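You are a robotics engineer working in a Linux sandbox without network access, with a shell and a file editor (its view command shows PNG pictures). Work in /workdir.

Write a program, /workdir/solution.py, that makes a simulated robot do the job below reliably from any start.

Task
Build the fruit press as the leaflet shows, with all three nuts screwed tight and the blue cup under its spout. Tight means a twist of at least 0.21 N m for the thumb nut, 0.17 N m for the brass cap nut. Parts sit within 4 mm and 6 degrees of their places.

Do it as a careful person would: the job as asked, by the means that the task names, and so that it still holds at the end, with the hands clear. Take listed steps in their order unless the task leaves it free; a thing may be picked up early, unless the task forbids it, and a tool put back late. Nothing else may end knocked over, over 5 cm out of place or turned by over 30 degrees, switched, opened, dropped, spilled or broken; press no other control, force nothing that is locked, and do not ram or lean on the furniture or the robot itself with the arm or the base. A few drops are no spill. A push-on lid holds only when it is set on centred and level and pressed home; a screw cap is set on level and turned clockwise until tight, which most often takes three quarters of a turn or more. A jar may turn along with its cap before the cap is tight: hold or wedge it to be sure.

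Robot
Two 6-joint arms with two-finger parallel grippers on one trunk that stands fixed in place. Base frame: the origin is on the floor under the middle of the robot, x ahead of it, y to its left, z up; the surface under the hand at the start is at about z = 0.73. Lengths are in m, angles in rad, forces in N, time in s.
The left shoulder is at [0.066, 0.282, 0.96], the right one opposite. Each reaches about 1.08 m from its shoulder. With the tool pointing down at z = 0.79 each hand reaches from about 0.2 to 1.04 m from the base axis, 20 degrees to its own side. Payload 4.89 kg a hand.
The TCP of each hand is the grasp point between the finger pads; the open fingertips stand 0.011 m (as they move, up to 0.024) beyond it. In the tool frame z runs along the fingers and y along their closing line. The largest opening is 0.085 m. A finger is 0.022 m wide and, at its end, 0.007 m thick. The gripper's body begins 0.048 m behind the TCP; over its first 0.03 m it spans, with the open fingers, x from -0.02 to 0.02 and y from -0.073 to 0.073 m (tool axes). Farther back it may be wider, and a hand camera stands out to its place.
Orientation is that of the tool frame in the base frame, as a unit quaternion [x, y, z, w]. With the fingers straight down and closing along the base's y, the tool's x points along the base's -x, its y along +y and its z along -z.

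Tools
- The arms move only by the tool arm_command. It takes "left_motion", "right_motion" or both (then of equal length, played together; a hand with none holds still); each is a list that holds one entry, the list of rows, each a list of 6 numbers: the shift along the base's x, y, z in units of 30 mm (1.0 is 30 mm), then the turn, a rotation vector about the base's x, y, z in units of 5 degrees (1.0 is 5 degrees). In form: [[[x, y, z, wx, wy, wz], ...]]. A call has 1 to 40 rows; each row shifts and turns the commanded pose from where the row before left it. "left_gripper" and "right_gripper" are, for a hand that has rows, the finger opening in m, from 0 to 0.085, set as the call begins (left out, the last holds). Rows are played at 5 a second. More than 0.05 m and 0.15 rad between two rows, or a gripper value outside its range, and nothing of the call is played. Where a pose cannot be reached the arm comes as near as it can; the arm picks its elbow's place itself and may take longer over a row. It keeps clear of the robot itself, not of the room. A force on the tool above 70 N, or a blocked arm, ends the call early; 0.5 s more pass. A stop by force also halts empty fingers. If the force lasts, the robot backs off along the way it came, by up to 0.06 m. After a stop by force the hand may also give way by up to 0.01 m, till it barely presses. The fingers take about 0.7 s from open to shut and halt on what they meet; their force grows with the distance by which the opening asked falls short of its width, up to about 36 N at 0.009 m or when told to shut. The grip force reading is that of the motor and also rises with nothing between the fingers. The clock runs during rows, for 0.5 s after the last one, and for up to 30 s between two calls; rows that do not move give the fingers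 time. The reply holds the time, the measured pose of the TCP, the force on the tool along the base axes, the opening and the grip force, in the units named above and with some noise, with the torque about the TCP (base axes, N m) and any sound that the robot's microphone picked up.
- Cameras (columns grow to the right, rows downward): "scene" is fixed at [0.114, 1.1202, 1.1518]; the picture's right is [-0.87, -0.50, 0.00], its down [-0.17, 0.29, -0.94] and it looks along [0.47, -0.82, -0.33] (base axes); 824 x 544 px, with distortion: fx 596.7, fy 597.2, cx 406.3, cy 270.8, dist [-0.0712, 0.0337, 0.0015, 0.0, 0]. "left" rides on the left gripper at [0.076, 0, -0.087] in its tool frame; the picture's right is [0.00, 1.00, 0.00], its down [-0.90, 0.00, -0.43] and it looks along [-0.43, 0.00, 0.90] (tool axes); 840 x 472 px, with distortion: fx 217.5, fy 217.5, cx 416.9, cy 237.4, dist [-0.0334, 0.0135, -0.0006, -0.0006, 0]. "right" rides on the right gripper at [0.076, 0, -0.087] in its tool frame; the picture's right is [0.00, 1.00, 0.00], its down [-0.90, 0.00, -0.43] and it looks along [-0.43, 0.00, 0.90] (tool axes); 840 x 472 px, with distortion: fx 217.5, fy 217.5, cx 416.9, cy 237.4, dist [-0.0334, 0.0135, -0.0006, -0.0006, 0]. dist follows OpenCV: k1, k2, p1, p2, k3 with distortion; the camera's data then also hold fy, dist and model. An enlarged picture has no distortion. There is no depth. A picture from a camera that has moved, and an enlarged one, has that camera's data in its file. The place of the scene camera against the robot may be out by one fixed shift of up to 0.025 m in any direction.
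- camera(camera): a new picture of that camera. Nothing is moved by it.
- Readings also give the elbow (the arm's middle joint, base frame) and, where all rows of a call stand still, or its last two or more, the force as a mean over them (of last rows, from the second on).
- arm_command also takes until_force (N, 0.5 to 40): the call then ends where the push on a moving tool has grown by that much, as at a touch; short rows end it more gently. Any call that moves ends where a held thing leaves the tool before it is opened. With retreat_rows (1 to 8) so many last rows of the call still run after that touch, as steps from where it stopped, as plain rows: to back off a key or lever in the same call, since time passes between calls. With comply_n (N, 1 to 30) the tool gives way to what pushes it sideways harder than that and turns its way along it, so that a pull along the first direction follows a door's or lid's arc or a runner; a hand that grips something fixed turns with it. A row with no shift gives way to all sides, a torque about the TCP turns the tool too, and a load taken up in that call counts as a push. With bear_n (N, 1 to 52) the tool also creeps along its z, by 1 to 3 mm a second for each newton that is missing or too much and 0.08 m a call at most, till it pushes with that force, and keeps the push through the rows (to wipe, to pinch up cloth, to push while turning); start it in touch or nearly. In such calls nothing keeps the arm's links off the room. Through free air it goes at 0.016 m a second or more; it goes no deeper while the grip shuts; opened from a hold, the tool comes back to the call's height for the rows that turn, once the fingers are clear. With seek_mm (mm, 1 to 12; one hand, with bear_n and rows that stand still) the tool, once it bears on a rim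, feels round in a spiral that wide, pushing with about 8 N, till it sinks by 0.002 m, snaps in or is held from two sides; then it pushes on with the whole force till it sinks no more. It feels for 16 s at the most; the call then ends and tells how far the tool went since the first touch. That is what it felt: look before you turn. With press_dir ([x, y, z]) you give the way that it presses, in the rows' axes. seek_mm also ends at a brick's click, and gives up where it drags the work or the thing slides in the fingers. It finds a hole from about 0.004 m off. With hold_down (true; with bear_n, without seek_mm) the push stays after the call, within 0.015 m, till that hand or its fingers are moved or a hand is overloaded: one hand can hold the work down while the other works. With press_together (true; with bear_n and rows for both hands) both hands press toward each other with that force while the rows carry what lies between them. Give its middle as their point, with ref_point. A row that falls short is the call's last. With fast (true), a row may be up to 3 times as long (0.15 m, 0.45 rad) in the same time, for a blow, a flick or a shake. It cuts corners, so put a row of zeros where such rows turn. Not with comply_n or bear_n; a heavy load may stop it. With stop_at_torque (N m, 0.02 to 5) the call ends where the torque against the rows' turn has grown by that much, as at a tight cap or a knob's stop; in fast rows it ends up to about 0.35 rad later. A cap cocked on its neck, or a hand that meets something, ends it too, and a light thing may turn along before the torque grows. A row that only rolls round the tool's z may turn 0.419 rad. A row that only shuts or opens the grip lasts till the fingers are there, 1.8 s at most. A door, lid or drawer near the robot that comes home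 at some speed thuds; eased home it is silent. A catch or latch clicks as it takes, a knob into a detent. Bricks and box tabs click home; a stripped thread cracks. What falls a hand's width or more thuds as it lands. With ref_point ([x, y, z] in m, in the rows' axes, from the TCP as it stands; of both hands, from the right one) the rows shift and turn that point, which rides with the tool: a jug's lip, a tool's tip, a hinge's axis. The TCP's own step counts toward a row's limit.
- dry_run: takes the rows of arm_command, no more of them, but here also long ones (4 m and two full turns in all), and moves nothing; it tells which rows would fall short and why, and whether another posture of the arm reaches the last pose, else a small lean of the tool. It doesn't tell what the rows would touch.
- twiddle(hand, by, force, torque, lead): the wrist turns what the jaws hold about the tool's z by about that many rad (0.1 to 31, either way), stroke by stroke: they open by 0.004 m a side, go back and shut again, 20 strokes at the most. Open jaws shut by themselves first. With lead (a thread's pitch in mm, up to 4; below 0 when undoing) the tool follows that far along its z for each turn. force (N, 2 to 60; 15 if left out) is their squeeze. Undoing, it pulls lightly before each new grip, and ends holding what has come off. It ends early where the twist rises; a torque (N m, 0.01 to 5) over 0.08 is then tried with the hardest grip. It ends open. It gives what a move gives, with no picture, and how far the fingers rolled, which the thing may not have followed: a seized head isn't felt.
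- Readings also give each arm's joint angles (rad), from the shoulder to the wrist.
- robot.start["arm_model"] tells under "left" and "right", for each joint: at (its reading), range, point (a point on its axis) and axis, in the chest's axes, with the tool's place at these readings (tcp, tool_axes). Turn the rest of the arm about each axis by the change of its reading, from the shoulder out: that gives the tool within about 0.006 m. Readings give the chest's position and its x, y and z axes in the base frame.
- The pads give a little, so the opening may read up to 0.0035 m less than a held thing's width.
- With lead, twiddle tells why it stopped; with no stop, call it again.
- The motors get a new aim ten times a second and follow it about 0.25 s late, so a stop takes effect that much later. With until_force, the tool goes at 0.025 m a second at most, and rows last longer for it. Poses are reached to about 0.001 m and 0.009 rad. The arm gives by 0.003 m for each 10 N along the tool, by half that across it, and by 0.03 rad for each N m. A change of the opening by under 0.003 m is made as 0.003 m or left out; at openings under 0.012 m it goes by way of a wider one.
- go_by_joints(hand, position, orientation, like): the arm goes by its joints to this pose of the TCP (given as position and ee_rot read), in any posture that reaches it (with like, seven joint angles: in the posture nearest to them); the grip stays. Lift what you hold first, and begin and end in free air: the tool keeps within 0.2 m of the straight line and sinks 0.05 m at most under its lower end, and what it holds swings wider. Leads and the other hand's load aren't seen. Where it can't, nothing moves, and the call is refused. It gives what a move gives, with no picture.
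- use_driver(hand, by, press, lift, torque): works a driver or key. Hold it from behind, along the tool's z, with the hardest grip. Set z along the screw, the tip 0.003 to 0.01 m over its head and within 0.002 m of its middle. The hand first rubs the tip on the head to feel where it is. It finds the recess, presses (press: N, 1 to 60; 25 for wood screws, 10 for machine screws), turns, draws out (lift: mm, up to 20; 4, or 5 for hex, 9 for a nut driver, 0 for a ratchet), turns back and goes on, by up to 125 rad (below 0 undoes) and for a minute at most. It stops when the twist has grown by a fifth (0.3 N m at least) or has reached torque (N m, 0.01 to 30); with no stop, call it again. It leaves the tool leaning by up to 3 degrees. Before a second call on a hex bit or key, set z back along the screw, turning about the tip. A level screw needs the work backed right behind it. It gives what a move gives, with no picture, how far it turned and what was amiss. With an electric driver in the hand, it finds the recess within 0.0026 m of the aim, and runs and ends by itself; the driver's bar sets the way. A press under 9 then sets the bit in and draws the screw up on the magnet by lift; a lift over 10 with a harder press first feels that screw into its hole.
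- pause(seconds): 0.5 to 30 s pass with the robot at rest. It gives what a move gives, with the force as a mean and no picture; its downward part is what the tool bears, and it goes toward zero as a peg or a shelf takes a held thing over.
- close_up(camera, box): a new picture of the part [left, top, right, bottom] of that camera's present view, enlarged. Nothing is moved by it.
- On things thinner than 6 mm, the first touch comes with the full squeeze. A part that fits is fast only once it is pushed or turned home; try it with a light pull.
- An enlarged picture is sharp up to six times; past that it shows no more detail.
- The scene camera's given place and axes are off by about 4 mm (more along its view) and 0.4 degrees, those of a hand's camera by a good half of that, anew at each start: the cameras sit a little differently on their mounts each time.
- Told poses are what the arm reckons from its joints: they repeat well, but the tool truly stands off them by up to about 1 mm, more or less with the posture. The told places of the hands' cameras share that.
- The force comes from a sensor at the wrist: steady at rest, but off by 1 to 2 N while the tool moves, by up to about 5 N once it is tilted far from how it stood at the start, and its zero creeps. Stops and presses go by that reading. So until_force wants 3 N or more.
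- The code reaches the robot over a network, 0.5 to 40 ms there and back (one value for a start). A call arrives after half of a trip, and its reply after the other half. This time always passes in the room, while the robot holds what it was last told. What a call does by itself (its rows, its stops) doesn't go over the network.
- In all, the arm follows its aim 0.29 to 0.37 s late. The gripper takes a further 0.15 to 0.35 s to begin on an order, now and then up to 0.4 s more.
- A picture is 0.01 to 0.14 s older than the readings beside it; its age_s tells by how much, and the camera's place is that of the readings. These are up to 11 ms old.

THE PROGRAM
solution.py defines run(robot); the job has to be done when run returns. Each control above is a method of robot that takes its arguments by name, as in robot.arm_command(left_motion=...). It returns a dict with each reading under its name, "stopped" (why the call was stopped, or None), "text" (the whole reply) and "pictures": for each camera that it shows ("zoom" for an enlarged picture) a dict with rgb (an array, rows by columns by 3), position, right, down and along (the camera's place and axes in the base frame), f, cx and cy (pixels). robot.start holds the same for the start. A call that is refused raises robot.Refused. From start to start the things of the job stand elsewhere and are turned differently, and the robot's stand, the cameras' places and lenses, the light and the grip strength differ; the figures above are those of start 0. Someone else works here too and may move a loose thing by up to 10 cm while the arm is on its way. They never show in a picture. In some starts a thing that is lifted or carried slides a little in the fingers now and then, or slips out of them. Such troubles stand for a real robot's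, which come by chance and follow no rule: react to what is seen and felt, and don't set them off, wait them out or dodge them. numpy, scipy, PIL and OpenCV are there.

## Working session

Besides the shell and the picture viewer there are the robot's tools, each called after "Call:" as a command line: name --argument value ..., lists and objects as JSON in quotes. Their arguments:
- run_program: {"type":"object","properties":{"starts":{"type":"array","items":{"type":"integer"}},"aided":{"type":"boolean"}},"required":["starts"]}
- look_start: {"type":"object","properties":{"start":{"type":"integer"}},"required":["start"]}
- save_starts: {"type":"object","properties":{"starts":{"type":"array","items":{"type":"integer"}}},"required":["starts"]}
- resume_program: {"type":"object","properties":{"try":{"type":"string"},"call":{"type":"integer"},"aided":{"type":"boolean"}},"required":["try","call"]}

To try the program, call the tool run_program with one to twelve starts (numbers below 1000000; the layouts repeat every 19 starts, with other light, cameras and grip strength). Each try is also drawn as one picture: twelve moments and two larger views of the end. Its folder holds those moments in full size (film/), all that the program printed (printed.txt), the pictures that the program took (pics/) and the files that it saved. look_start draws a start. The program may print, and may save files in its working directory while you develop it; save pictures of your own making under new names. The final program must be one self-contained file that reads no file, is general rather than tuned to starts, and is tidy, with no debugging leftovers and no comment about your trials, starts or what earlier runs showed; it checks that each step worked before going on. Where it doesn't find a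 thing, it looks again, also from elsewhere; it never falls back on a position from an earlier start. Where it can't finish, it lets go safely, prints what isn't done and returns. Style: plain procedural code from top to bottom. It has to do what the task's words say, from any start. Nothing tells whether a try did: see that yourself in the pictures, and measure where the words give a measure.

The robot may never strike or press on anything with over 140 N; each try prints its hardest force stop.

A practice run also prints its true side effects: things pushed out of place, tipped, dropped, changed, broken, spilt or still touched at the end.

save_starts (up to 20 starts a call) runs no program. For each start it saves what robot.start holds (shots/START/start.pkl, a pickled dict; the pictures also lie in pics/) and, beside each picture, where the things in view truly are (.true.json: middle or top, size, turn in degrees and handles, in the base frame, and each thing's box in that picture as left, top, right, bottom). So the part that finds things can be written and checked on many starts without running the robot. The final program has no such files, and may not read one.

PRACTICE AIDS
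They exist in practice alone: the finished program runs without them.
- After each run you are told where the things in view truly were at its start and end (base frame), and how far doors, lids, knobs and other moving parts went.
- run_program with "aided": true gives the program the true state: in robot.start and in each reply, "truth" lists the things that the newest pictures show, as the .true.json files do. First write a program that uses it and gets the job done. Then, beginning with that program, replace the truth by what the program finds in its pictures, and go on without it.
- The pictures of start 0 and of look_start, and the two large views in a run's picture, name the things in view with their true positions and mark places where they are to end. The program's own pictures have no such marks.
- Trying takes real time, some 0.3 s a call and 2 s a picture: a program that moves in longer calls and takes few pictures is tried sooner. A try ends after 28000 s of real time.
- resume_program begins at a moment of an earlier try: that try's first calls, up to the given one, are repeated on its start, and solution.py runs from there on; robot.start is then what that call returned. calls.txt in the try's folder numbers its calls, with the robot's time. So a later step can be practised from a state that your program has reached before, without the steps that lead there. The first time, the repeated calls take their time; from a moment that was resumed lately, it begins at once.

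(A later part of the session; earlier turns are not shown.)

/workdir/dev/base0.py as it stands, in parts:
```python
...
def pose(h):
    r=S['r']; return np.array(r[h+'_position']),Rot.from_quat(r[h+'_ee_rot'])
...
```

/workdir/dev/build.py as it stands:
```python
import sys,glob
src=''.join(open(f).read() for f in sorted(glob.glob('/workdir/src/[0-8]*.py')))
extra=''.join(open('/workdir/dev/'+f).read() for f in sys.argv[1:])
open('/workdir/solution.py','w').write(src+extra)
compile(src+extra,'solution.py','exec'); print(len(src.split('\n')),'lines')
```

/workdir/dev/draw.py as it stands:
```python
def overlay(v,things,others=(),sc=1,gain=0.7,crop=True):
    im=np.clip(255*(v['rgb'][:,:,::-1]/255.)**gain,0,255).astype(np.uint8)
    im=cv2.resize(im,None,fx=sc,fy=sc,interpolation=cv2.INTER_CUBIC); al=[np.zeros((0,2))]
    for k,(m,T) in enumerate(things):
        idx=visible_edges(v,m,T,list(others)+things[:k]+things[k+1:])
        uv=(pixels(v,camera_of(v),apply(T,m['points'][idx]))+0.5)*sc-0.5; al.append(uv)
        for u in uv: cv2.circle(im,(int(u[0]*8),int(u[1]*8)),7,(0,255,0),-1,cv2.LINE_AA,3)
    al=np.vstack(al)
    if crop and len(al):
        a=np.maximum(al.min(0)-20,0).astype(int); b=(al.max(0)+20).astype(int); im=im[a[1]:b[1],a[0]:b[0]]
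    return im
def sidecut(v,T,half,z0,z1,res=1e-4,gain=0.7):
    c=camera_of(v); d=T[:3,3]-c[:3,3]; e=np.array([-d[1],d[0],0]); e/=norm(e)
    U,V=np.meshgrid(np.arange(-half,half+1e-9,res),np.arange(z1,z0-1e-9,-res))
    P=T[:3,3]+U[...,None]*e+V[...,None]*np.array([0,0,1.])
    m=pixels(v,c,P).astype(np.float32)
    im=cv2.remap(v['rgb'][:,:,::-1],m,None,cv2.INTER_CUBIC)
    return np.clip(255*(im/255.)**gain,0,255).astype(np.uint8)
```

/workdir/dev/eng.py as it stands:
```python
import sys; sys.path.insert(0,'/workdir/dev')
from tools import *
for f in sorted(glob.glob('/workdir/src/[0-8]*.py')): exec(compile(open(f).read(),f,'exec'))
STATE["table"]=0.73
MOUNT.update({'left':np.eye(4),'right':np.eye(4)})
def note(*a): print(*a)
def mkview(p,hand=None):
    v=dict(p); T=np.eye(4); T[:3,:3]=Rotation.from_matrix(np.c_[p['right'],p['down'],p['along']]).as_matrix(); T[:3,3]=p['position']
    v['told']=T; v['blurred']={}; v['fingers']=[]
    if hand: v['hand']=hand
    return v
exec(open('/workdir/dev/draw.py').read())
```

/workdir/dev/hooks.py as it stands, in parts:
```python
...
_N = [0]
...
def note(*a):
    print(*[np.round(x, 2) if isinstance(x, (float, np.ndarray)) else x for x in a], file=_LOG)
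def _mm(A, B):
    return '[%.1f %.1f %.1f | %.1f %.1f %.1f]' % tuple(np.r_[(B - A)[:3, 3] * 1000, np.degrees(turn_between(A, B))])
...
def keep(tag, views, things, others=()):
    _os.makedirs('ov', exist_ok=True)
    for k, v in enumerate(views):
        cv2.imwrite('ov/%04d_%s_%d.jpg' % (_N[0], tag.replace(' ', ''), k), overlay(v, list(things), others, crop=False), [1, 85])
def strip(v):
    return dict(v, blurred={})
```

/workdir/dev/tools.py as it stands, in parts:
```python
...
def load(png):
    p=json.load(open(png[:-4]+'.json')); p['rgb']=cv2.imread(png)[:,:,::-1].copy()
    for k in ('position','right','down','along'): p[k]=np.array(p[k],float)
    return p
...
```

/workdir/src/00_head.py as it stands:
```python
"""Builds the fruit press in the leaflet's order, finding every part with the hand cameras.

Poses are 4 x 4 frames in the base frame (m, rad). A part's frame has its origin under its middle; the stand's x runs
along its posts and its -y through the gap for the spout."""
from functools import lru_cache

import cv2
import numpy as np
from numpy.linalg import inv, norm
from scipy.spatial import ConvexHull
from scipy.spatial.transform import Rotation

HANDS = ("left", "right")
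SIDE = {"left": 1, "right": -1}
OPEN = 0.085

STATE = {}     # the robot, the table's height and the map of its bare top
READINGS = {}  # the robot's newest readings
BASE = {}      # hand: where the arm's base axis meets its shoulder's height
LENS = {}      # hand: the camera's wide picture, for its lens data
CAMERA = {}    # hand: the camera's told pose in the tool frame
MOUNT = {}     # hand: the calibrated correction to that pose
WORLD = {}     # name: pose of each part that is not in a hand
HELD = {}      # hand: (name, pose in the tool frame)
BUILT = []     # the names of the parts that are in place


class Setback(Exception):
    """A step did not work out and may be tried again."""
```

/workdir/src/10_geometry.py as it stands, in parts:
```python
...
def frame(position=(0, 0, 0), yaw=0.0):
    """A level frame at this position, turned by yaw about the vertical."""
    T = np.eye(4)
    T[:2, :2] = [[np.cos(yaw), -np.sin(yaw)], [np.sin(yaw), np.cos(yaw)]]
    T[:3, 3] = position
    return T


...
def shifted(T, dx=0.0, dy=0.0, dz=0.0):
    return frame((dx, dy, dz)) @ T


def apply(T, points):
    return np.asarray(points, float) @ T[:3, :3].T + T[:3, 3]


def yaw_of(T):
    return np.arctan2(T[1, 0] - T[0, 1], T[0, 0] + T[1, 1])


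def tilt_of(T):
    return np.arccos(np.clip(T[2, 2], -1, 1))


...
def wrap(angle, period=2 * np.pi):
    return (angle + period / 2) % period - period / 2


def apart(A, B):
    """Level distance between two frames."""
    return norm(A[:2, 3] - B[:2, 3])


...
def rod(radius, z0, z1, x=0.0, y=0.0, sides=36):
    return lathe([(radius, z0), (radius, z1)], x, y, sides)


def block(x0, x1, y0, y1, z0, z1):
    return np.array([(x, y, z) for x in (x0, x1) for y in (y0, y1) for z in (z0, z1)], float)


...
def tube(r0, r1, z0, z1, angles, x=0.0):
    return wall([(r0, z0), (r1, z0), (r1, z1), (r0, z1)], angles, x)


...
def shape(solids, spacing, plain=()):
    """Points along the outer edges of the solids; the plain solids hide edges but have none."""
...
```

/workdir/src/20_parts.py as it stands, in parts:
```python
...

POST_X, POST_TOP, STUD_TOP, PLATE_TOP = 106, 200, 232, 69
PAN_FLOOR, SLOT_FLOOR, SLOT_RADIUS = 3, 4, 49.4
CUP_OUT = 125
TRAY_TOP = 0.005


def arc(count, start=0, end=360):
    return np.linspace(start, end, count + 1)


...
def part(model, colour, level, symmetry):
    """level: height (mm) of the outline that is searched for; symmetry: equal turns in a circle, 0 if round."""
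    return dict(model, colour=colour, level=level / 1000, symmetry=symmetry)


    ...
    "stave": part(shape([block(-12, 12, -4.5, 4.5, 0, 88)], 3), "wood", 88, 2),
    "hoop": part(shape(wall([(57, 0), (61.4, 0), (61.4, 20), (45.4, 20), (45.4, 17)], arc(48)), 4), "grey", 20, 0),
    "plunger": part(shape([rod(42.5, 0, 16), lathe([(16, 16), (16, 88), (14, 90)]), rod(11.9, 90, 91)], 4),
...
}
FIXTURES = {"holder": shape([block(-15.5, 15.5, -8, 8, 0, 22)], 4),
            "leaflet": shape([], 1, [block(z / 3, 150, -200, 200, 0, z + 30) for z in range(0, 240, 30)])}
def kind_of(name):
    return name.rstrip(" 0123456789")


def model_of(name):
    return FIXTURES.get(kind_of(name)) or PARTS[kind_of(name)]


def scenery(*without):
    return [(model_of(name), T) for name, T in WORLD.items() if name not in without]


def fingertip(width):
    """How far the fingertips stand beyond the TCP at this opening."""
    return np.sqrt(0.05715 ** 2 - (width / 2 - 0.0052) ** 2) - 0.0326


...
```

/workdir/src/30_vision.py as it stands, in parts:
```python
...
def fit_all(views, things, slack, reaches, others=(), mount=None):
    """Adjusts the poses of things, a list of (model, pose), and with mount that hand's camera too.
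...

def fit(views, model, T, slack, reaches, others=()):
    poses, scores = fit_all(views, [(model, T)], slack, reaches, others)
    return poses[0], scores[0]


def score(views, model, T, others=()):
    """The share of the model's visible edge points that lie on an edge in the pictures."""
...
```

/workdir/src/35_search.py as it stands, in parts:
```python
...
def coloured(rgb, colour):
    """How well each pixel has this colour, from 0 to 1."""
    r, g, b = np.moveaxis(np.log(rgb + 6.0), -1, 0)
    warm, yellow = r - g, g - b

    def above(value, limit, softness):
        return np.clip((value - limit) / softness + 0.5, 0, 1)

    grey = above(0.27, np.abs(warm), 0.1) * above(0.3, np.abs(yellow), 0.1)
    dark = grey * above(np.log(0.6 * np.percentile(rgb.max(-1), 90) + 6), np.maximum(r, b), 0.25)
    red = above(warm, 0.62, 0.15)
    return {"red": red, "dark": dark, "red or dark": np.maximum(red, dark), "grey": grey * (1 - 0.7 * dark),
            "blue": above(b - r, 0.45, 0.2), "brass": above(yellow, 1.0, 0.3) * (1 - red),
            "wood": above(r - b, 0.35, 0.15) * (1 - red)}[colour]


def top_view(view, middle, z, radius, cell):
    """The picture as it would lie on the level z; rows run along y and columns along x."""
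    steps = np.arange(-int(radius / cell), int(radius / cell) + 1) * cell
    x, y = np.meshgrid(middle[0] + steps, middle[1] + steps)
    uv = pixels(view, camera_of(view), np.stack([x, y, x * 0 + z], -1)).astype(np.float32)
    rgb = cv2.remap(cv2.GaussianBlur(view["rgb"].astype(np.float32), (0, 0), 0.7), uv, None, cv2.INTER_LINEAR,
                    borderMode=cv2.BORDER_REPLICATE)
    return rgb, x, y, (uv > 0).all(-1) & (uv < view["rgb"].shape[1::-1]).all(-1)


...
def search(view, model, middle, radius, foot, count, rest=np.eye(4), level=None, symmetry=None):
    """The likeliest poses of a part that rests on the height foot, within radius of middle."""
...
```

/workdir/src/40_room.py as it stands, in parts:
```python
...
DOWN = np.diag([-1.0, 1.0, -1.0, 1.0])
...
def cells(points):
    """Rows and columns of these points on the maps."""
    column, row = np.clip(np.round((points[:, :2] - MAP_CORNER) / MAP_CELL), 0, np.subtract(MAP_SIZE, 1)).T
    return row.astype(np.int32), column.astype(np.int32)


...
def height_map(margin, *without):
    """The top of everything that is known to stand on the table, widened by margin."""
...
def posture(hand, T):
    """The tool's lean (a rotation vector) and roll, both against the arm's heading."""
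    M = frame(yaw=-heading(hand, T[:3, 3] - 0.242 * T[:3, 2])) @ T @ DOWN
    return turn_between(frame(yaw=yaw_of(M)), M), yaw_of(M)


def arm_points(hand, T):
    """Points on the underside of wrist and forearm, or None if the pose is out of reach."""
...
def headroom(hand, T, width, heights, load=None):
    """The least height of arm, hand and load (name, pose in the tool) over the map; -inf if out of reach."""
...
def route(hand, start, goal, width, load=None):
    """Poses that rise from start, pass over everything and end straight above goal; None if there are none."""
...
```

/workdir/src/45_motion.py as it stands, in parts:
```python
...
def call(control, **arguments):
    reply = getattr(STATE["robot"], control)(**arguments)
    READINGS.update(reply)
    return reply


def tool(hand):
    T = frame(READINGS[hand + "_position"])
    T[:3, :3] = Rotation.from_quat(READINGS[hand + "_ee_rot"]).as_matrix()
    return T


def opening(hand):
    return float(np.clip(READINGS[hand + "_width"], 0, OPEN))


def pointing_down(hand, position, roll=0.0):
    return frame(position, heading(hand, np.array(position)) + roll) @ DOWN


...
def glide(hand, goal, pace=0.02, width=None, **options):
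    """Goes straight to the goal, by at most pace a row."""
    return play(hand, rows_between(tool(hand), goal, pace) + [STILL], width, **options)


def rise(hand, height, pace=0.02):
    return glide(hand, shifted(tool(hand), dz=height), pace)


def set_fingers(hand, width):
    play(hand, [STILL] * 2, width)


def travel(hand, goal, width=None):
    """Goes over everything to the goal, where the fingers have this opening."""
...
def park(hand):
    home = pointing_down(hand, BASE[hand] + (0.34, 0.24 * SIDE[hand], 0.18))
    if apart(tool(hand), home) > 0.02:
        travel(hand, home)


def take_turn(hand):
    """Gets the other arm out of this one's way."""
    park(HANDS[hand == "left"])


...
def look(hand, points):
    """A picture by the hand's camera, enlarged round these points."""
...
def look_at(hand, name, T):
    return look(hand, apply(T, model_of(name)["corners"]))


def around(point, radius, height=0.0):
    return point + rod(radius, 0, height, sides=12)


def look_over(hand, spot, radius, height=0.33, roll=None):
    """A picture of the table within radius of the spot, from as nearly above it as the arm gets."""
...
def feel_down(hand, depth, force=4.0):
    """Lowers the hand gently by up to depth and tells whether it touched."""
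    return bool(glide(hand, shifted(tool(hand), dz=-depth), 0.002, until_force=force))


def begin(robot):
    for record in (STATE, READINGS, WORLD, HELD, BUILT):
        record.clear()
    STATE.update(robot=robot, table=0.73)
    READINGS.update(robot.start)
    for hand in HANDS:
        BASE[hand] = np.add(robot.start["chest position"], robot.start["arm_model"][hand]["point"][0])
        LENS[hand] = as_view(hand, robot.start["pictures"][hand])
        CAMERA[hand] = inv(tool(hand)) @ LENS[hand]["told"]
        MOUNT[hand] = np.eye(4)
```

View /workdir/m.png

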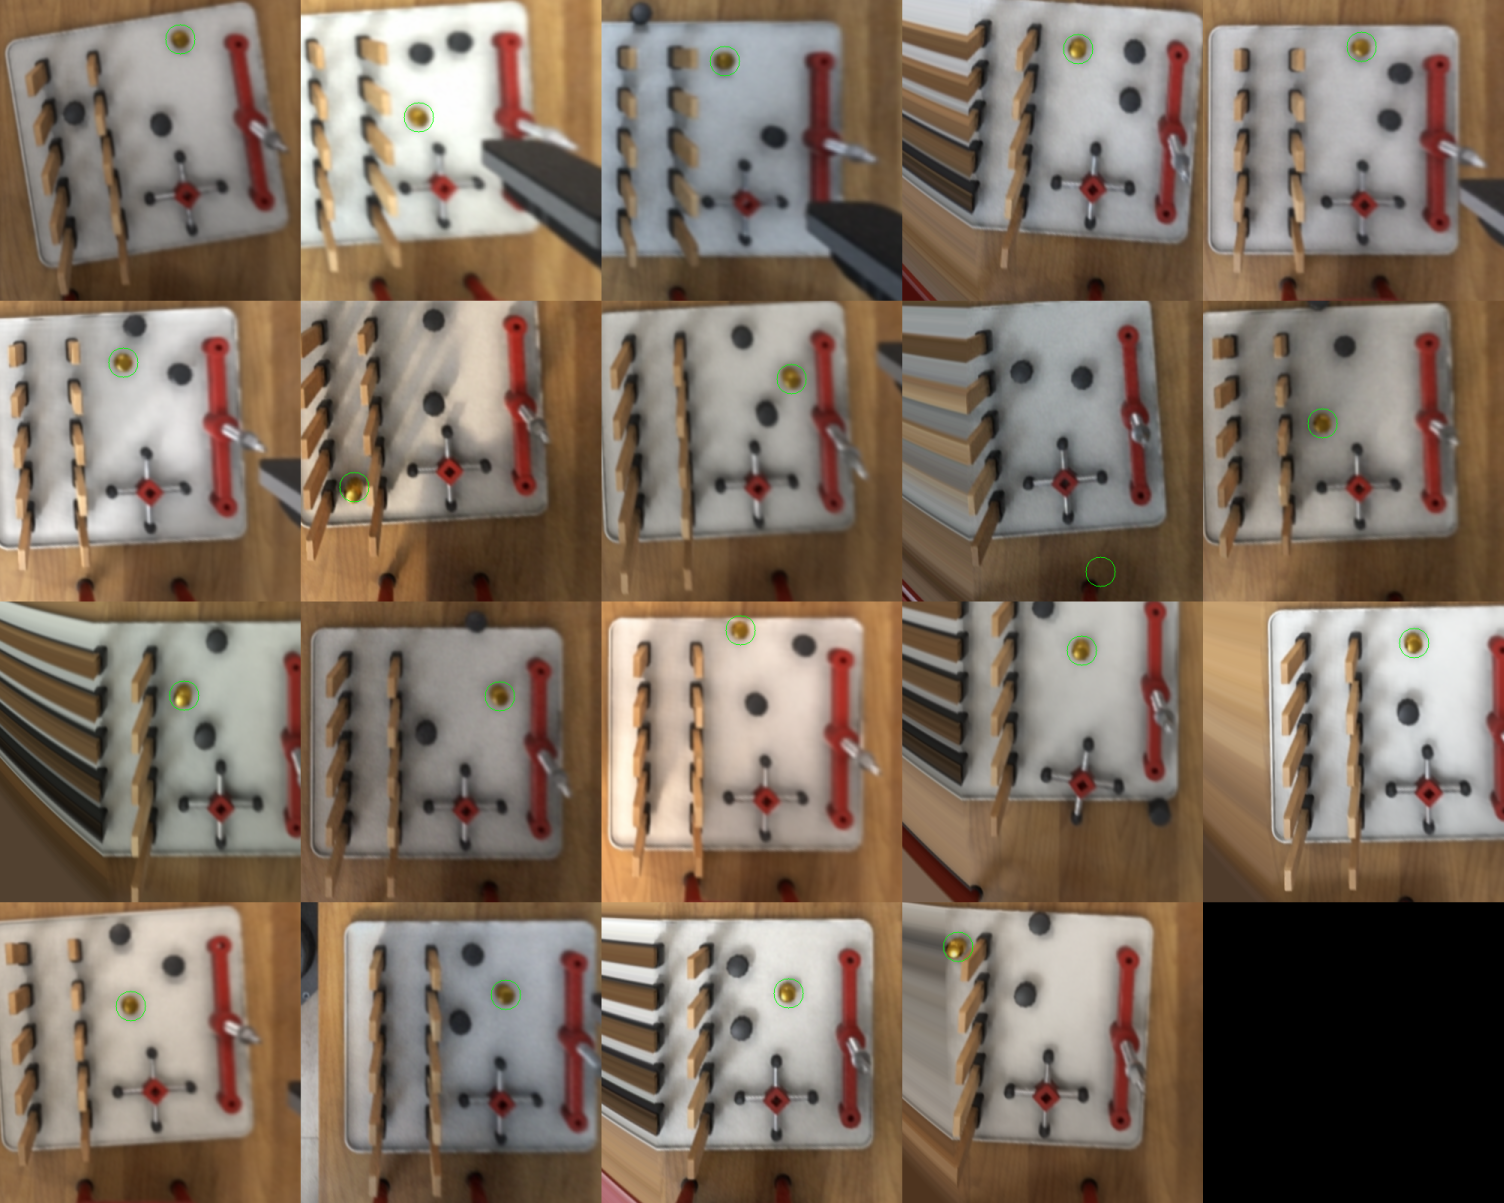

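```bash
cd /workdir; python - <<'E'
s=open('src/20_parts.py').read()
s=s.replace('''POST_X, POST_TOP, STUD_TOP, PLATE_TOP = 106, 200, 232, 69
PAN_FLOOR, SLOT_FLOOR, SLOT_RADIUS = 3, 4, 49.4
CUP_OUT = 125
TRAY_TOP = 0.005
''','''POST_X, POST_TOP, STUD_TOP, PLATE_TOP = 106, 200, 232, 69.5
PAN_FLOOR, SLOT_FLOOR, SLOT_RADIUS = 3, 4, 49.4
CUP_OUT = 125
RACK = [(x, y) for y in (-35, 35) for x in range(-112, 113, 56)]
TRAY_TOP = 0.005
''')
s=s.replace('''    "hoop": part(''','''    "rack": part(shape([block(x - 12, x + 12, y - 4.5, y + 4.5, 0, 88) for x, y in RACK], 3,
                       [block(x - 15.5, x + 15.5, y - 8, y + 8, 0, 22) for x, y in RACK]), "wood", 88, 2),
    "hoop": part(''')
s=s.replace('''FIXTURES = {''','''RING_BACK = shape(tube(78, 86.3, PLATE_TOP, 79.5, arc(4, 66, 114)), 2)
RING_BACK = dict(RING_BACK, **{key: RING_BACK[key][np.abs(RING_BACK["points"][:, 0]) < 0.012]
                               for key in ("points", "tangents", "n1", "n2")})
FIXTURES = {''')
s=s.replace("- 0.0326","- 0.0330")
open('src/20_parts.py','w').write(s)
s=open('src/30_vision.py').read()
s=s.replace('''def fit(views, model, T, slack, reaches, others=()):
''','''def fit(views, model, T, slack, reaches, others=()):
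    slack = np.multiply(slack, [1, 1, 1, 1, 1, model["symmetry"] > 0])
''')
open('src/30_vision.py','w').write(s)
s=open('src/35_search.py').read()
s=s.replace('''"brass": above(yellow, 1.0, 0.3) * (1 - red),''','''"brass": above(yellow - warm, 0.36, 0.16),''')
s=s.replace('''    return rgb, x, y, (uv''','''    return rgb * BALANCE[view["hand"]], x, y, (uv''')
open('src/35_search.py','w').write(s)
s=open('src/00_head.py').read()
s=s.replace('''CAMERA = {} ''','''BALANCE = {}   # hand: the colour gains that make white things white
CAMERA = {} ''').replace("the robot, the table's height and the map of its bare top","the robot and the table's height")
open('src/00_head.py','w').write(s)
s=open('src/45_motion.py').read()
s=s.replace('''        MOUNT[hand] = np.eye(4)
''','''        MOUNT[hand] = np.eye(4)
        colours = LENS[hand]["rgb"].reshape(-1, 3)
        white = np.median(colours[colours[:, 2] >= np.percentile(colours[:, 2], 92)], 0)
        BALANCE[hand] = (white.mean() / white).astype(np.float32)
''')
open('src/45_motion.py','w').write(s)
E
cat > src/50_find.py <<'E'


# ---------------------------------------------------------------- finding the parts

ROUGH = (0.006, 0.006, 0.003, 0, 0, 0.1)
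LEVEL = (0.004, 0.004, 0, 0, 0, 0.05)
FREE = (0.004, 0.004, 0.003, 0.05, 0.05, 0.08)
FAR, NEAR = (0.008, 0.005, 0.003, 0.0015, 0.0008, 0.0005), (0.003, 0.0015, 0.0008, 0.0005)
SURE, LIKELY = 0.45, 0.2
STATIONS = [(x, y) for x in (0, 0.18, -0.14) for y in (0.3, 0, -0.3, 0.5, -0.5)]


def hand_near(spot):
    return min(HANDS, key=lambda hand: norm(spot - BASE[hand][:2]))


def vacant(name, T):
    """Whether a part at this pose would stand clear of all the known ones."""
    corners = apply(T, model_of(name)["corners"])
    points = (corners + corners.mean(0)) / 2
    heights = height_map(0, name, "stand", "leaflet")
    return (heights[cells(points)] > points[:, 2] + 0.003).mean() < 0.3


def sighting(view, name, spot, radius):
    """How convincing the best match for the part in this view is, and its pose."""
    model, others = model_of(name), scenery(name)
    best = (0.0, None)
    foot = STATE["table"] + (0 if name == "stand" else TRAY_TOP)
    for T, value in search(view, model, spot, radius, foot, 3 if model["symmetry"] == 1 else 6):
        if value * 0.85 > best[0] and vacant(name, T):
            T, quality = fit([view], model, T, ROUGH, (0.005, 0.003, 0.0015, 0.001), others)
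            if value * quality > best[0] and vacant(name, T):
                best = (value * quality, T)
    return best


def find(name, spots, seen=()):
    """Looks for a part in the views already taken, then from above one spot after the other."""
    WORLD.pop(name, None)
    best = (0.0, None)
    for k, (view, spot) in enumerate(list(seen) + [(None, spot) for spot in spots]):
        if best[0] > SURE or (best[0] > LIKELY and k >= max(len(seen), 2)):
            break
        try:
            view = view or look_over(hand_near(spot), spot, 0.19, roll=0.6 * (-1) ** k)
        except Setback:
            continue
        best = max(best, sighting(view, name, spot, 0.24), key=lambda match: match[0])
    if best[0] < LIKELY:
        raise Setback(f"the {kind_of(name)} is nowhere to be seen")
    WORLD[name] = best[1]


def stations():
    return [WORLD["stand"][:2, 3] + offset for offset in STATIONS]


def calibrate(hand, name, spots):
    """Views a level thing from above the spots with the wrist rolled, and fits the camera's mount to it."""
    take_turn(hand)
    model = model_of(name)
    for _ in range(3):
        groups = []
        for spot, roll in spots:
            point = apply(WORLD[name], np.divide(spot, 1000))
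            travel(hand, pointing_down(hand, point + (0, 0, 0.06), roll), 0.06)
            groups.append([look(hand, around(point - (0, 0, 0.05), 0.014, 0.05)), look_at(hand, name, WORLD[name])])
        MOUNT[hand] = np.eye(4)
        start = frame(np.r_[WORLD[name][:2, 3], STATE["table"] + TRAY_TOP * (name != "stand")], yaw_of(WORLD[name]))
        views = sum(groups, [])
        (T,), _ = fit_all(views, [(model, start)], (0.01, 0.01, 0, 0, 0, 0.05), FAR, mount=hand)
        if min(score(group, model, T) for group in groups) > 0.4:
            WORLD[name] = T
            return views
        MOUNT[hand] = np.eye(4)
        find(name, [WORLD[name][:2, 3]])
    raise Setback(f"the {hand} camera could not be calibrated")


def find_stand():
    """Finds the stand, feels its height, calibrates the left camera on it and tells which side has the gap."""
    middle = np.array([0.55, 0.15])
    value, T = max((sighting(LENS[hand], "stand", middle, 0.4) for hand in HANDS), key=lambda match: match[0])
    if value > SURE:
        WORLD["stand"] = T
    else:
        find("stand", [middle + offset for offset in STATIONS])
    take_turn("left")
    across = wrap(yaw_of(WORLD["stand"]) + np.pi / 2, np.pi)
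    travel("left", frame(apply(WORLD["stand"], (0, 0, PLATE_TOP / 1000 + 0.045)), across) @ DOWN, 0)
    if not feel_down("left", 0.05):
        raise Setback("the stand's plate was not felt")
    STATE["table"] = tool("left")[2, 3] - fingertip(0) - PLATE_TOP / 1000
    rise("left", 0.02)
    views = calibrate("left", "stand", [((x, 0, STUD_TOP), roll) for x, roll in (
        (POST_X, -2.3), (POST_X, -0.7), (POST_X, 0.9), (-POST_X, 2.3), (-POST_X, 0))])
    WORLD["stand"] = max((WORLD["stand"] @ frame(yaw=a) for a in (0, np.pi)), key=lambda T: score(views, RING_BACK, T))


def survey():
    """Finds every part, and calibrates the right camera on the staves."""
    find_stand()
    left, middle, right = stations()[:3]
    seen = [(look_over("left", spot, 0.19), spot) for spot in (middle, left)][::-1]
    seen.append((look_over("right", right, 0.19), right))
    for name in ("cup", "floor", "hoop", "pan", "plunger"):
        find(name, stations(), seen)
    behind = max(apply(WORLD[name], model_of(name)["corners"])[:, 0].max() for name in WORLD if name != "stand")
    WORLD["leaflet"] = frame((behind + 0.035, left[1], STATE["table"]))
    for name in ("rack", "crossbar"):
        find(name, stations(), seen[::-1])
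    calibrate("right", "rack", [((0, 35, 88), -2.2), ((0, 35, 88), 0), ((0, -35, 88), 2.2), ((56, -35, 88), 0.8)])
    rack = WORLD.pop("rack")
    for k, (x, y) in enumerate(RACK):
        WORLD[f"stave {k}"] = WORLD[f"holder {k}"] = rack @ frame((x / 1000, y / 1000, 0))
    for name in ("crossbar", "handwheel", "cap nut", "thumb nut 0", "thumb nut 1"):
        find(name, stations(), seen[::-1])
E
cat > src/55_handle.py <<'E'


# ---------------------------------------------------------------- taking parts and setting them down

# kind: the grip's offset along the part's y, the fingertips' height, the opening, the width (mm), the turn (degrees)
GRIPS = {
    "stand": (82, 71.5, 26, 8.3, 0),
    "cup": (0, 36, 76, 57, 0),
    "pan": (76.3, 12, 14, 3, 0),
    "floor": (58.4, 14.8, 11, 5.7, 0),
    "stave": (0, 66, 22, 9, 0),
    "hoop": (52.7, 8, 30, 17.3, 0),
    "plunger": (0, 68, 48, 32, 0),
    "crossbar": (0, 74, 26, 10.6, 45),
    "thumb nut": (0, 6, 42, 27.3, 0),
    "handwheel": (0, 3.5, 46, 34.7, 45),
    "cap nut": (0, 5, 38, 24, 0),
}
IN_HAND = (0.003, 0.003, 0.003, 0.06, 0.06, 0.04)


def widths_of(name):
    """The opening for reaching round the part, and its width in the grip."""
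    return np.divide(GRIPS[kind_of(name)][2:4], 1000)


def grips_of(name):
    """The tool's two poses for the grip, in the part's frame."""
    y, tip, _, width, turn = GRIPS[kind_of(name)]
    return [frame((0, y / 1000, tip / 1000 + fingertip(width / 1000)), np.radians(turn + flip)) @ DOWN
            for flip in (0, 180)]


def turns(count):
    return [frame(yaw=2 * np.pi * k / count) for k in range(count)]


def equal_turns(name):
    return turns(1 if name == "stand" else model_of(name)["symmetry"] or 24)


def hover_height(name):
    """How far above its grip the hand waits while it looks."""
    return model_of(name)["corners"][:, 2].max() - GRIPS[kind_of(name)][1] / 1000 + 0.022


def ranked(hand, name, poses, grip, lift, without):
    """(cost, index) of the part's poses at which this grip has room, the easiest first."""
    maps = [height_map(margin, name, *without) for margin in (0.002, 0.005, 0.012)]
    options = []
    for k, T in enumerate(poses):
        tight = [headroom(hand, T @ grip, widths_of(name)[0], heights) < 0 for heights in maps]
        if not tight[0] and arm_points(hand, shifted(T @ grip, dz=lift)) is not None:
            options.append((abs(posture(hand, T @ grip)[1]) + 3 * tight[1] + 1.5 * tight[2], k))
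    return sorted(options)


def fixtures_at(name):
    return [other for other in WORLD if kind_of(other) == "holder" and apart(WORLD[other], WORLD[name]) < 0.006]


def plan(hand, name, goals, entry):
    """The easiest way for this hand: the part's pose, the grip on it and the goal's index; or None."""
    sources = [WORLD[name] @ turn for turn in equal_turns(name)]
    basket = [other for other in BUILT if kind_of(other) in ("pan", "floor", "stave", "hoop", "crossbar", "handwheel")]
    ways = []
    for grip in grips_of(name):
        picks = ranked(hand, name, sources, grip, hover_height(name), ())
        places = ranked(hand, name, goals, grip, entry + 0.025, basket) if picks else []
        ways += [(a + b, sources[i], grip, j) for a, i in picks[:2] for b, j in places[:2]]
    for _, source, grip, j in sorted(ways, key=lambda way: way[0]):
        if route(hand, shifted(source @ grip, dz=0.03), shifted(goals[j] @ grip, dz=entry + 0.025),
                 widths_of(name)[1], (name, inv(grip))):
            return source, grip, j
    return None


def settled(T):
    """The pose made level, if it nearly is."""
    return frame(T[:3, 3], yaw_of(T)) if tilt_of(T) < 0.04 else T


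def holding(hand):
    return hand in HELD and abs(opening(hand) - widths_of(HELD[hand][0])[1]) < 0.005 and opening(hand) > 0.0004


def pick(hand, name, source, grip):
    """Takes the part, looking at it once more just before, and lifts it."""
    model, (gap, width) = model_of(name), widths_of(name)
    WORLD[name] = source
    take_turn(hand)
    hover = shifted(source @ grip, dz=hover_height(name))
    heights = height_map(0.015)
    sides = [shifted(hover @ frame((0, y, 0)), dz=dz) for dz in (0.05, 0.1) for y in (0.07, -0.07)]
    views = []
    for T in [T for T in sides if headroom(hand, T, gap, heights) > 0.015][:1] + [hover]:
        travel(hand, T, gap)
        views.append(look_at(hand, name, source))
    others = scenery(name)
    T, _ = fit(views, model, source, FREE, FAR, others)
    note("  free fit", name, _mm(source, T), "z", (T[2, 3] - STATE["table"]) * 1000)
    T, _ = fit(views, model, settled(T), np.multiply(FREE, (1, 1, 1, 0, 0, 1)), NEAR[1:], others)
    quality = score(views[-1:], model, T, others)
    note("  level fit", _mm(source, T), "z", (T[2, 3] - STATE["table"]) * 1000, quality); keep("pick" + name, views, [(model, T)], others)
    if quality < 0.35:
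        find(name, [source[:2, 3]] + stations())
        raise Setback(f"the {kind_of(name)} was not where it had been")
    WORLD[name] = T
    goal = T @ grip
    glide(hand, shifted(goal, dz=hover_height(name) - 0.017))
    note("  above", _mm(shifted(goal, dz=hover_height(name) - 0.017), tool(hand)))
    glide(hand, goal, 0.004, until_force=6)
    note("  at grip", _mm(goal, tool(hand)))
    if tool(hand)[2, 3] > goal[2, 3] + 0.003:
        glide(hand, hover)
        raise Setback(f"the fingers did not get round the {kind_of(name)}")
    set_fingers(hand, width - 0.005 if name == "cup" else 0)
    view = look_at(hand, name, T)
    T2, quality = fit([view], model, T, (0.003, 0.003, 0.0003, 0.03, 0.03, 0.05), NEAR, others)
    note("  gripped", _mm(T, T2), quality); keep("grip" + name, [view], [(model, T2)], others)
    HELD[hand] = (name, inv(tool(hand)) @ T2)
    del WORLD[name]
    rise(hand, 0.03, 0.008)
    if not holding(hand):
        raise Setback(f"the {kind_of(name)} did not stay in the fingers")


def measure_hold(hand, views):
    """Finds anew how the part sits in the fingers."""
    name, hold = HELD[hand]
    before = tool(hand) @ hold
    T, quality = fit(views, model_of(name), before, IN_HAND, FAR, scenery())
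    note("  hold", _mm(before, T), quality, "rel", (inv(tool(hand)) @ T)[:3, 3] * 1000)
    HELD[hand] = (name, inv(tool(hand)) @ T)
    return quality


def set_on(hand, support, place, entry):
    """Lowers the held part to its place, which is given in the support's frame; tells how far above it stopped."""
    name = HELD[hand][0]
    travel(hand, shifted(WORLD[support] @ place, dz=entry + 0.025) @ inv(HELD[hand][1]))
    views = [look_at(hand, name, tool(hand) @ HELD[hand][1]), look(hand, near_points(name, WORLD[support] @ place))]
    measure_hold(hand, views[:1])
    hold = HELD[hand][1]
    others = scenery(support) + [(model_of(name), tool(hand) @ hold)]
    T, quality = fit(views[1:], model_of(support), WORLD[support], (0.002, 0.002, 0, 0, 0, 0.01), NEAR, others)
    note("  support", support, _mm(WORLD[support], T), quality); keep("set" + name, views, [(model_of(support), T), others[-1]], others[:-1])
    WORLD[support] = T
    goal = T @ place @ inv(hold)
    glide(hand, shifted(goal, dz=entry + 0.012))
    glide(hand, shifted(goal, dz=entry + 0.004))
    note("  above", _mm(shifted(goal, dz=entry + 0.004), tool(hand)))
    glide(hand, shifted(goal, dz=-0.006), 0.003, until_force=10)
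    note("  down", _mm(goal, tool(hand)))
    return tool(hand)[2, 3] - goal[2, 3]


def near_points(name, T):
    corners = model_of(name)["corners"]
    low = apply(T, corners[corners[:, 2] < 0.025])
    return np.vstack([low + offset for offset in rod(0.02, -0.01, 0.01, sides=4)])


def let_go(hand):
    name, hold = HELD.pop(hand)
    WORLD[name] = tool(hand) @ hold
    set_fingers(hand, widths_of(name)[0])
    rise(hand, hover_height(name), 0.01)


def check(hand, name, goal):
    view = look_at(hand, name, goal)
    others = scenery(name)
    T, quality = fit([view], model_of(name), settled(WORLD[name]), (0.003, 0.003, 0.0005, 0.02, 0.02, 0.05), NEAR, others)
    note("  check", _mm(goal, T), quality); keep("check" + name, [view], [(model_of(name), T)], others)
    WORLD[name] = T if kind_of(name) == "stave" else settled(T)


def screw(hand, pitch, torque):
    for _ in range(3):
        reply = call("twiddle", hand=hand, by=31, force=25, torque=torque, lead=pitch)
        note(reply["text"])
        break
E
cat > src/60_run.py <<'E'


# ---------------------------------------------------------------- the leaflet's steps

def at(x=0.0, y=0.0, z=0.0, degrees=0.0):
    return frame((x / 1000, y / 1000, z / 1000), np.radians(degrees))


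def leaflet_steps():
    """(kind, what it sits on, its place there, its equal turns, the height in mm over which it is guided)"""
    slots = (90, 54, 126, 18, 162, 198, 342, 234, 306, 270)
    return [("cup", "stand", at(y=-CUP_OUT), 2, 0),
            ("pan", "stand", at(z=PLATE_TOP), 1, 10.5),
            ("floor", "pan", at(z=PAN_FLOOR), 10, 9),
            *[("stave", "floor", at(degrees=a - 90) @ at(y=SLOT_RADIUS, z=SLOT_FLOOR), 2, 17) for a in slots],
            ("hoop", "floor", at(z=SLOT_FLOOR + 71), 10, 17),
            ("plunger", "floor", at(z=21), 24, 74),
            ("crossbar", "stand", at(z=POST_TOP), 2, 32),
            *[("thumb nut", "crossbar", at(x=x, z=20.3), 24, 12) for x in (-POST_X, POST_X)],
            ("handwheel", "crossbar", at(z=72.5), 4, 28),
            ("cap nut", "crossbar", at(z=89), 24, 11)]


THREADS = {"thumb nut": (1.25, 0.35), "cap nut": (1.0, 0.28)}  # pitch (mm) and tightening torque (N m)


def install(kind, support, place, count, entry):
    entry /= 1000
    places = [place @ turn for turn in turns(count)]
    goals = [WORLD[support] @ place for place in places]
    names = sorted((name for name in WORLD if kind_of(name) == kind and name not in BUILT),
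                   key=lambda name: norm(WORLD[name][:3, 3] - BASE["left"]))
    for hand, name in [(hand, name) for hand in HANDS for name in names]:
        way = plan(hand, name, goals, entry)
        if way:
            break
    else:
        raise Setback(f"neither hand can bring the {kind} to its place")
    source, grip, k = way
    note("==", name, hand, "call", _N[0], "rolls", posture(hand, source @ grip)[1], posture(hand, goals[k] @ grip)[1])
    pick(hand, name, source, grip)
    left = set_on(hand, support, places[k], entry)
    if kind in THREADS:
        screw(hand, *THREADS[kind])
    let_go(hand)
    check(hand, name, WORLD[support] @ places[k])
    WORLD[name] = WORLD[name] @ inv(turns(count)[k])
    BUILT.append(name)


def run(robot):
    begin(robot)
    survey()
    for step in leaflet_steps():
        install(*step)
    for hand in HANDS:
        park(hand)
E
cat > dev/x_steps.py <<'E'

_RECORDS = ('READINGS', 'BASE', 'LENS', 'BALANCE', 'CAMERA', 'MOUNT', 'WORLD', 'HELD', 'BUILT')
def _save(k):
    d = {n: globals()[n] for n in _RECORDS if n != 'READINGS'}; d['LENS'] = {h: strip(v) for h, v in LENS.items()}
    d['STATE'] = {a: b for a, b in STATE.items() if a != 'robot'}; d['N'] = _N[0]
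    _pk.dump(d, open('state%02d.pkl' % k, 'wb'))
    note('STEP', k, 'after call', _N[0], 'real', round(_time.time() - _T0))
def run(robot):
    cfg = _json.load(open('/workdir/dev/cfg.json')); first = 0
    try:
        if 'arm_model' in robot.start and robot.start['time'] < 0.1:
            begin(robot); survey()
            for n, T in WORLD.items():
                if 'holder' not in n and n[:5] != 'stave': note(n, np.round(T[:3, 3], 4).tolist(), np.degrees(yaw_of(T)))
            note('table', STATE['table'] * 1000, *[_mm(np.eye(4), MOUNT[h]) for h in HANDS])
        else:
            first = cfg['first']; d = _pk.load(open('/workdir/runs/%s/state%02d.pkl' % (cfg['from'], first), 'rb'))
            for n in _RECORDS[1:-1]: globals()[n].update(d[n])
            BUILT.extend(d['BUILT']); STATE.update(d['STATE'], robot=robot); READINGS.update(robot.start); _N[0] = d['N']
        for k, step in list(enumerate(leaflet_steps()))[first:cfg['last'] + 1]:
            _save(k); install(*step)
        _save(k + 1)
    except Exception:
        note(_tb.format_exc())
E
sed -i 's/^MOUNT.update/BALANCE.update(left=np.ones(3,"f"),right=np.ones(3,"f"))\nMOUNT.update/' dev/eng.py
echo '{"last":3,"first":0,"from":""}' > dev/cfg.json; python dev/build.py hooks.py x_steps.py
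```

```text
1102 lines
```

Call:
run_program --starts '[17]'

```text
start 17: the program ran to its end; ended at 87 s after 40 calls; force stops 0; side effects: none; picture: runs/010_start17/film.png
truly, at the start (base frame, m): fruit press stand middle [0.53, 0.25, 0.846], turned -92.0 degrees; tasting cup middle [0.406, 0.487, 0.762], turned -6.0 degrees; juice pan middle [0.606, 0.657, 0.746], turned -86.0 degrees; basket floor middle [0.435, 0.663, 0.745], turned -86.0 degrees; wooden stave middle [0.42, 0.047, 0.779], turned -90.0 degrees; wooden stave middle [0.42, -0.009, 0.779], turned -90.0 degrees; wooden stave middle [0.42, -0.065, 0.779], turned -90.0 degrees; wooden stave middle [0.42, -0.121, 0.779], turned -90.0 degrees; wooden stave middle [0.42, -0.177, 0.779], turned -90.0 degrees; wooden stave middle [0.49, 0.047, 0.779], turned -90.0 degrees; wooden stave middle [0.49, -0.009, 0.779], turned -90.0 degrees; wooden stave middle [0.49, -0.065, 0.779], turned -90.0 degrees; wooden stave middle [0.49, -0.121, 0.779], turned -90.0 degrees; wooden stave middle [0.49, -0.177, 0.779], turned -90.0 degrees; basket hoop middle [0.521, 0.494, 0.745], turned -86.0 degrees; press plunger middle [0.664, 0.498, 0.78], turned -86.0 degrees
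truly, at the end (base frame, m): fruit press stand middle [0.53, 0.25, 0.846], turned -92.0 degrees; tasting cup middle [0.406, 0.487, 0.762], turned -6.0 degrees; juice pan middle [0.606, 0.657, 0.746], turned -86.0 degrees; basket floor middle [0.435, 0.663, 0.745], turned -86.0 degrees; wooden stave middle [0.42, 0.047, 0.779], turned -90.0 degrees; wooden stave middle [0.42, -0.009, 0.779], turned -90.0 degrees; wooden stave middle [0.42, -0.065, 0.779], turned -90.0 degrees; wooden stave middle [0.42, -0.121, 0.779], turned -90.0 degrees; wooden stave middle [0.42, -0.177, 0.779], turned -90.0 degrees; wooden stave middle [0.49, 0.047, 0.779], turned -90.0 degrees; wooden stave middle [0.49, -0.009, 0.779], turned -90.0 degrees; wooden stave middle [0.49, -0.065, 0.779], turned -90.0 degrees; wooden stave middle [0.49, -0.121, 0.779], turned -90.0 degrees; wooden stave middle [0.49, -0.177, 0.779], turned -90.0 degrees; basket hoop middle [0.521, 0.494, 0.745], turned -86.0 degrees; press plunger middle [0.664, 0.498, 0.78], turned -86.0 degrees
```

```bash
cd /workdir; d=$(ls -d runs/* | tail -1); echo $d; cut -c1-190 $d/log.txt
```

```text
runs/010_start17
    #1 9s arm r n=18  [0.3992, -0.6595, 1.1407] F [-0.2, -0.2, -0.5] w 0.0852 0.1 
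    #2 13s arm l n=13 {'left_gripper': 0.0} [0.5301, 0.2531, 0.8473] F [-0.4, -0.6, 0.1] w 0.0 22.7 
    #3 17s arm l n=27 {'until_force': 4.0} [0.5305, 0.2522, 0.8241] F [-0.3, -0.3, 0.8] w 0.0 23.5 stopped in row 15 (left hand): the force on the tool changed by as much as was asked; the c
    #4 18s arm l n=3  [0.5302, 0.2522, 0.8436] F [-0.7, -0.6, -0.5] w 0.0 22.9 
    #5 23s arm l n=22  [0.5318, 0.3579, 1.0259] F [-0.5, -0.3, 0.0] w 0.0 22.1 
    #6 25s arm l n=2 {'left_gripper': 0.06} [0.5318, 0.3579, 1.0259] F [-0.3, -0.4, 0.0] w 0.06 0.2 
    #9 29s arm l n=17 {'left_gripper': 0.06} [0.5326, 0.3579, 1.0244] F [-0.2, -0.5, -0.3] w 0.06 0.1 
    #12 33s arm l n=17 {'left_gripper': 0.06} [0.5326, 0.3579, 1.0244] F [0.0, -0.6, -0.2] w 0.06 0.1 
    #15 36s arm l n=12 {'left_gripper': 0.06} [0.5277, 0.1466, 1.0249] F [-0.2, -0.4, -0.4] w 0.06 0.2 
    #18 42s arm l n=23 {'left_gripper': 0.06} [0.5276, 0.1466, 1.0249] F [-0.4, -0.4, -0.5] w 0.06 0.0 
    #21 45s arm l n=8  [0.5746, 0.2511, 1.0606] F [0.1, -0.8, 0.1] w 0.06 0.1 
    #22 46s arm l n=2 {'left_gripper': 0.085} [0.5746, 0.251, 1.0605] F [0.0, -0.8, 0.0] w 0.0852 0.2 
    #24 50s arm l n=13 {'left_gripper': 0.085} [0.5759, 0.5506, 1.0605] F [-0.4, -0.9, -0.4] w 0.0852 0.1 
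    #26 53s arm l n=12  [0.4, 0.6604, 1.1402] F [-0.3, -0.5, -0.6] w 0.0852 0.0 
    #27 58s arm r n=23 {'right_gripper': 0.085} [0.574, -0.0493, 1.0606] F [-0.1, -0.4, -0.1] w 0.0852 0.0 
    #29 72s arm r n=18 {'right_gripper': 0.06} [0.4188, -0.0651, 0.8788] F [0.0, 0.1, 0.1] w 0.06 0.1 
    #32 78s arm r n=22 {'right_gripper': 0.06} [0.4187, -0.0651, 0.8789] F [-0.4, -0.3, -0.3] w 0.0603 0.1 
    #35 83s arm r n=22 {'right_gripper': 0.06} [0.4893, -0.065, 0.8789] F [-0.1, 0.0, -0.2] w 0.0603 0.1 
    #38 86s arm r n=15 {'right_gripper': 0.06} [0.4877, -0.0088, 0.878] F [-0.1, -0.2, -0.3] w 0.0603 0.1 
stand [0.5301, 0.2505, 0.7307] -91.51
cup [0.4048, 0.4866, 0.7338] 0.0
floor [0.4348, 0.6629, 0.7372] 22.26
hoop [0.5213, 0.494, 0.7354] 0.0
pan [0.6296, 0.6535, 0.7365] -87.0
plunger [0.6633, 0.498, 0.7347] 0.0
leaflet [0.7425, 0.5505, 0.7307] 0.0
crossbar [0.684, -0.0654, 0.7355] 90.0
handwheel [0.5839, 0.02, 0.7352] -0.11
cap nut [0.5989, -0.1259, 0.7356] 0.0
thumb nut 0 [0.5314, -0.1626, 0.7432] 0.0
thumb nut 1 [0.5359, -0.0776, 0.747] 0.0
table 730.69 [-2.2 -0.4 2.1 | 0.2 -0.0 0.1] [1.0 2.8 -7.0 | -0.1 -0.1 -0.2]
STEP 0 after call 40 real 101
Traceback (most recent call last):
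  File "solution.py", line 1149, in run
    _save(k); install(*step)
              ~~~~~~~^^^^^^^
  File "solution.py", line 1082, in install
    raise Setback(f"neither hand can bring the {kind} to its place")
<run_path>.Setback: neither hand can bring the cup to its place
```

```bash
cd /workdir; sed -i 's/at(y=-CUP_OUT), 2, 0)/at(y=-CUP_OUT, degrees=90), 2, 0)/' src/60_run.py; sed -i 's/^ROUGH = .*/ROUGH = (0.006, 0.006, 0, 0, 0, 0.1)/' src/50_find.py
echo '{"last":3,"first":0,"from":"010_start17"}' > dev/cfg.json; python dev/build.py hooks.py x_steps.py
cat > dev/lg.sh <<'E'
#!/bin/bash
# lg.sh [pattern] : last run's log
d=$(ls -d /workdir/runs/* | tail -1); echo $d
sed -e 's/stopped in row \([0-9]*\) ([a-z]* hand): the force on the tool changed.*/TOUCH \1/' -e "s/'\(left\|right\)_gripper'/g/" $d/log.txt | grep -E "${1:-.}" | cut -c1-200
E
chmod +x dev/lg.sh
```

```text
1102 lines
```

Call:
resume_program --try "010_start17" --call 40

```text
start 17: the program ran to its end; ended at 117 s after 19 calls; force stops 0; side effects: none; picture: runs/011_start17/film.png
truly, at the start (base frame, m): fruit press stand middle [0.53, 0.25, 0.846], turned -92.0 degrees; tasting cup middle [0.406, 0.487, 0.762], turned -6.0 degrees; juice pan middle [0.606, 0.657, 0.746], turned -86.0 degrees; basket floor middle [0.435, 0.663, 0.745], turned -86.0 degrees; wooden stave middle [0.42, 0.047, 0.779], turned -90.0 degrees; wooden stave middle [0.42, -0.009, 0.779], turned -90.0 degrees; wooden stave middle [0.42, -0.065, 0.779], turned -90.0 degrees; wooden stave middle [0.42, -0.121, 0.779], turned -90.0 degrees; wooden stave middle [0.42, -0.177, 0.779], turned -90.0 degrees; wooden stave middle [0.49, 0.047, 0.779], turned -90.0 degrees; wooden stave middle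 [0.49, -0.009, 0.779], turned -90.0 degrees; wooden stave middle [0.49, -0.065, 0.779], turned -90.0 degrees; wooden stave middle [0.49, -0.121, 0.779], turned -90.0 degrees; wooden stave middle [0.49, -0.177, 0.779], turned -90.0 degrees; basket hoop middle [0.521, 0.494, 0.745], turned -86.0 degrees; press plunger middle [0.664, 0.498, 0.78], turned -86.0 degrees
truly, at the end (base frame, m): fruit press stand middle [0.53, 0.25, 0.846], turned -92.0 degrees; tasting cup middle [0.405, 0.253, 0.757], turned -36.0 degrees; juice pan middle [0.606, 0.657, 0.746], turned -86.0 degrees; basket floor middle [0.435, 0.663, 0.745], turned -86.0 degrees; wooden stave middle [0.42, 0.047, 0.779], turned -90.0 degrees; wooden stave middle [0.42, -0.009, 0.779], turned -90.0 degrees; wooden stave middle [0.42, -0.065, 0.779], turned -90.0 degrees; wooden stave middle [0.42, -0.121, 0.779], turned -90.0 degrees; wooden stave middle [0.42, -0.177, 0.779], turned -90.0 degrees; wooden stave middle [0.49, 0.047, 0.779], turned -90.0 degrees; wooden stave middle [0.49, -0.009, 0.779], turned -90.0 degrees; wooden stave middle [0.49, -0.065, 0.779], turned -90.0 degrees; wooden stave middle [0.49, -0.121, 0.779], turned -90.0 degrees; wooden stave middle [0.49, -0.177, 0.779], turned -90.0 degrees; basket hoop middle [0.521, 0.494, 0.745], turned -86.0 degrees; press plunger middle [0.664, 0.498, 0.78], turned -86.0 degrees
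```

```bash
/workdir/dev/lg.sh
```

```text
/workdir/runs/011_start17
STEP 0 after call 40 real 64
== cup left call 40 rolls -0.06 0.07
    #41 92s arm r n=23  [0.4003, -0.6607, 1.1396] F [-0.2, -0.1, -0.5] w 0.0603 0.1 
    #42 96s arm l n=13 {g: 0.076} [0.3688, 0.547, 0.8794] F [-0.3, -0.1, -0.6] w 0.0759 0.0 
    #44 98s arm l n=7 {g: 0.076} [0.4053, 0.4862, 0.8291] F [-0.4, 0.1, 0.4] w 0.0759 0.0 
  free fit cup [1.0 0.4 1.4 | 0.3 -0.1 0.0] z 4.5
  level fit [0.8 0.1 1.5 | 0.0 0.0 0.0] z 4.58 0.85
    #46 99s arm l n=2  [0.4055, 0.4877, 0.8133] F [-0.7, 0.0, 0.1] w 0.0759 0.0 
  above [-0.1 1.0 -0.2 | 0.2 0.3 0.1]
    #47 102s arm l n=7 {'until_force': 6} [0.4057, 0.4866, 0.7905] F [0.1, -0.3, -0.2] w 0.0759 0.1 
  at grip [0.1 -0.1 0.0 | -0.1 -0.3 0.1]
    #48 104s arm l n=2 {g: 0.052} [0.4057, 0.4866, 0.7906] F [0.0, -0.5, 0.0] w 0.0567 16.4 
  gripped [-0.1 -0.2 0.1 | 0.0 -0.0 0.0] 0.84
    #50 106s arm l n=5  [0.4054, 0.4863, 0.8203] F [-0.3, 0.4, -0.9] w 0.0567 16.4 
    #51 109s arm l n=15  [0.4063, 0.2535, 0.8109] F [-0.2, 0.1, -1.1] w 0.0567 16.7 
  hold [-0.0 0.2 -0.1 | 0.0 -0.3 -0.0] 0.78 rel [ 0.35  0.45 55.33]
  support stand [0.0 0.0 0.0 | 0.0 0.0 0.0] 0.0
    #54 111s arm l n=2  [0.4051, 0.2537, 0.798] F [-0.1, -0.3, -0.3] w 0.0567 16.6 
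    #55 112s arm l n=2  [0.4052, 0.254, 0.7905] F [-0.4, -0.6, -0.5] w 0.0567 16.9 
  above [-0.4 0.4 0.5 | -0.1 0.1 -0.2]
    #56 114s arm l n=5 {'until_force': 10} [0.4062, 0.2529, 0.7835] F [-0.4, -0.5, 0.5] w 0.0567 16.2 TOUCH 5
  down [0.6 -0.7 -2.5 | -0.1 0.0 0.2]
    #57 115s arm l n=2 {g: 0.076} [0.4061, 0.2529, 0.7834] F [-0.4, -0.3, -0.1] w 0.0759 0.0 
    #58 117s arm l n=6  [0.406, 0.2528, 0.8234] F [0.6, -0.2, -0.7] w 0.0759 0.0 
  check [0.3 -0.7 -0.4 | -0.0 -0.3 0.2] 0.81
STEP 1 after call 59 real 102
Traceback (most recent call last):
  File "solution.py", line 1149, in run
    _save(k); install(*step)
              ~~~~~~~^^^^^^^
  File "solution.py", line 1082, in install
    raise Setback(f"neither hand can bring the {kind} to its place")
<run_path>.Setback: neither hand can bring the pan to its place
```

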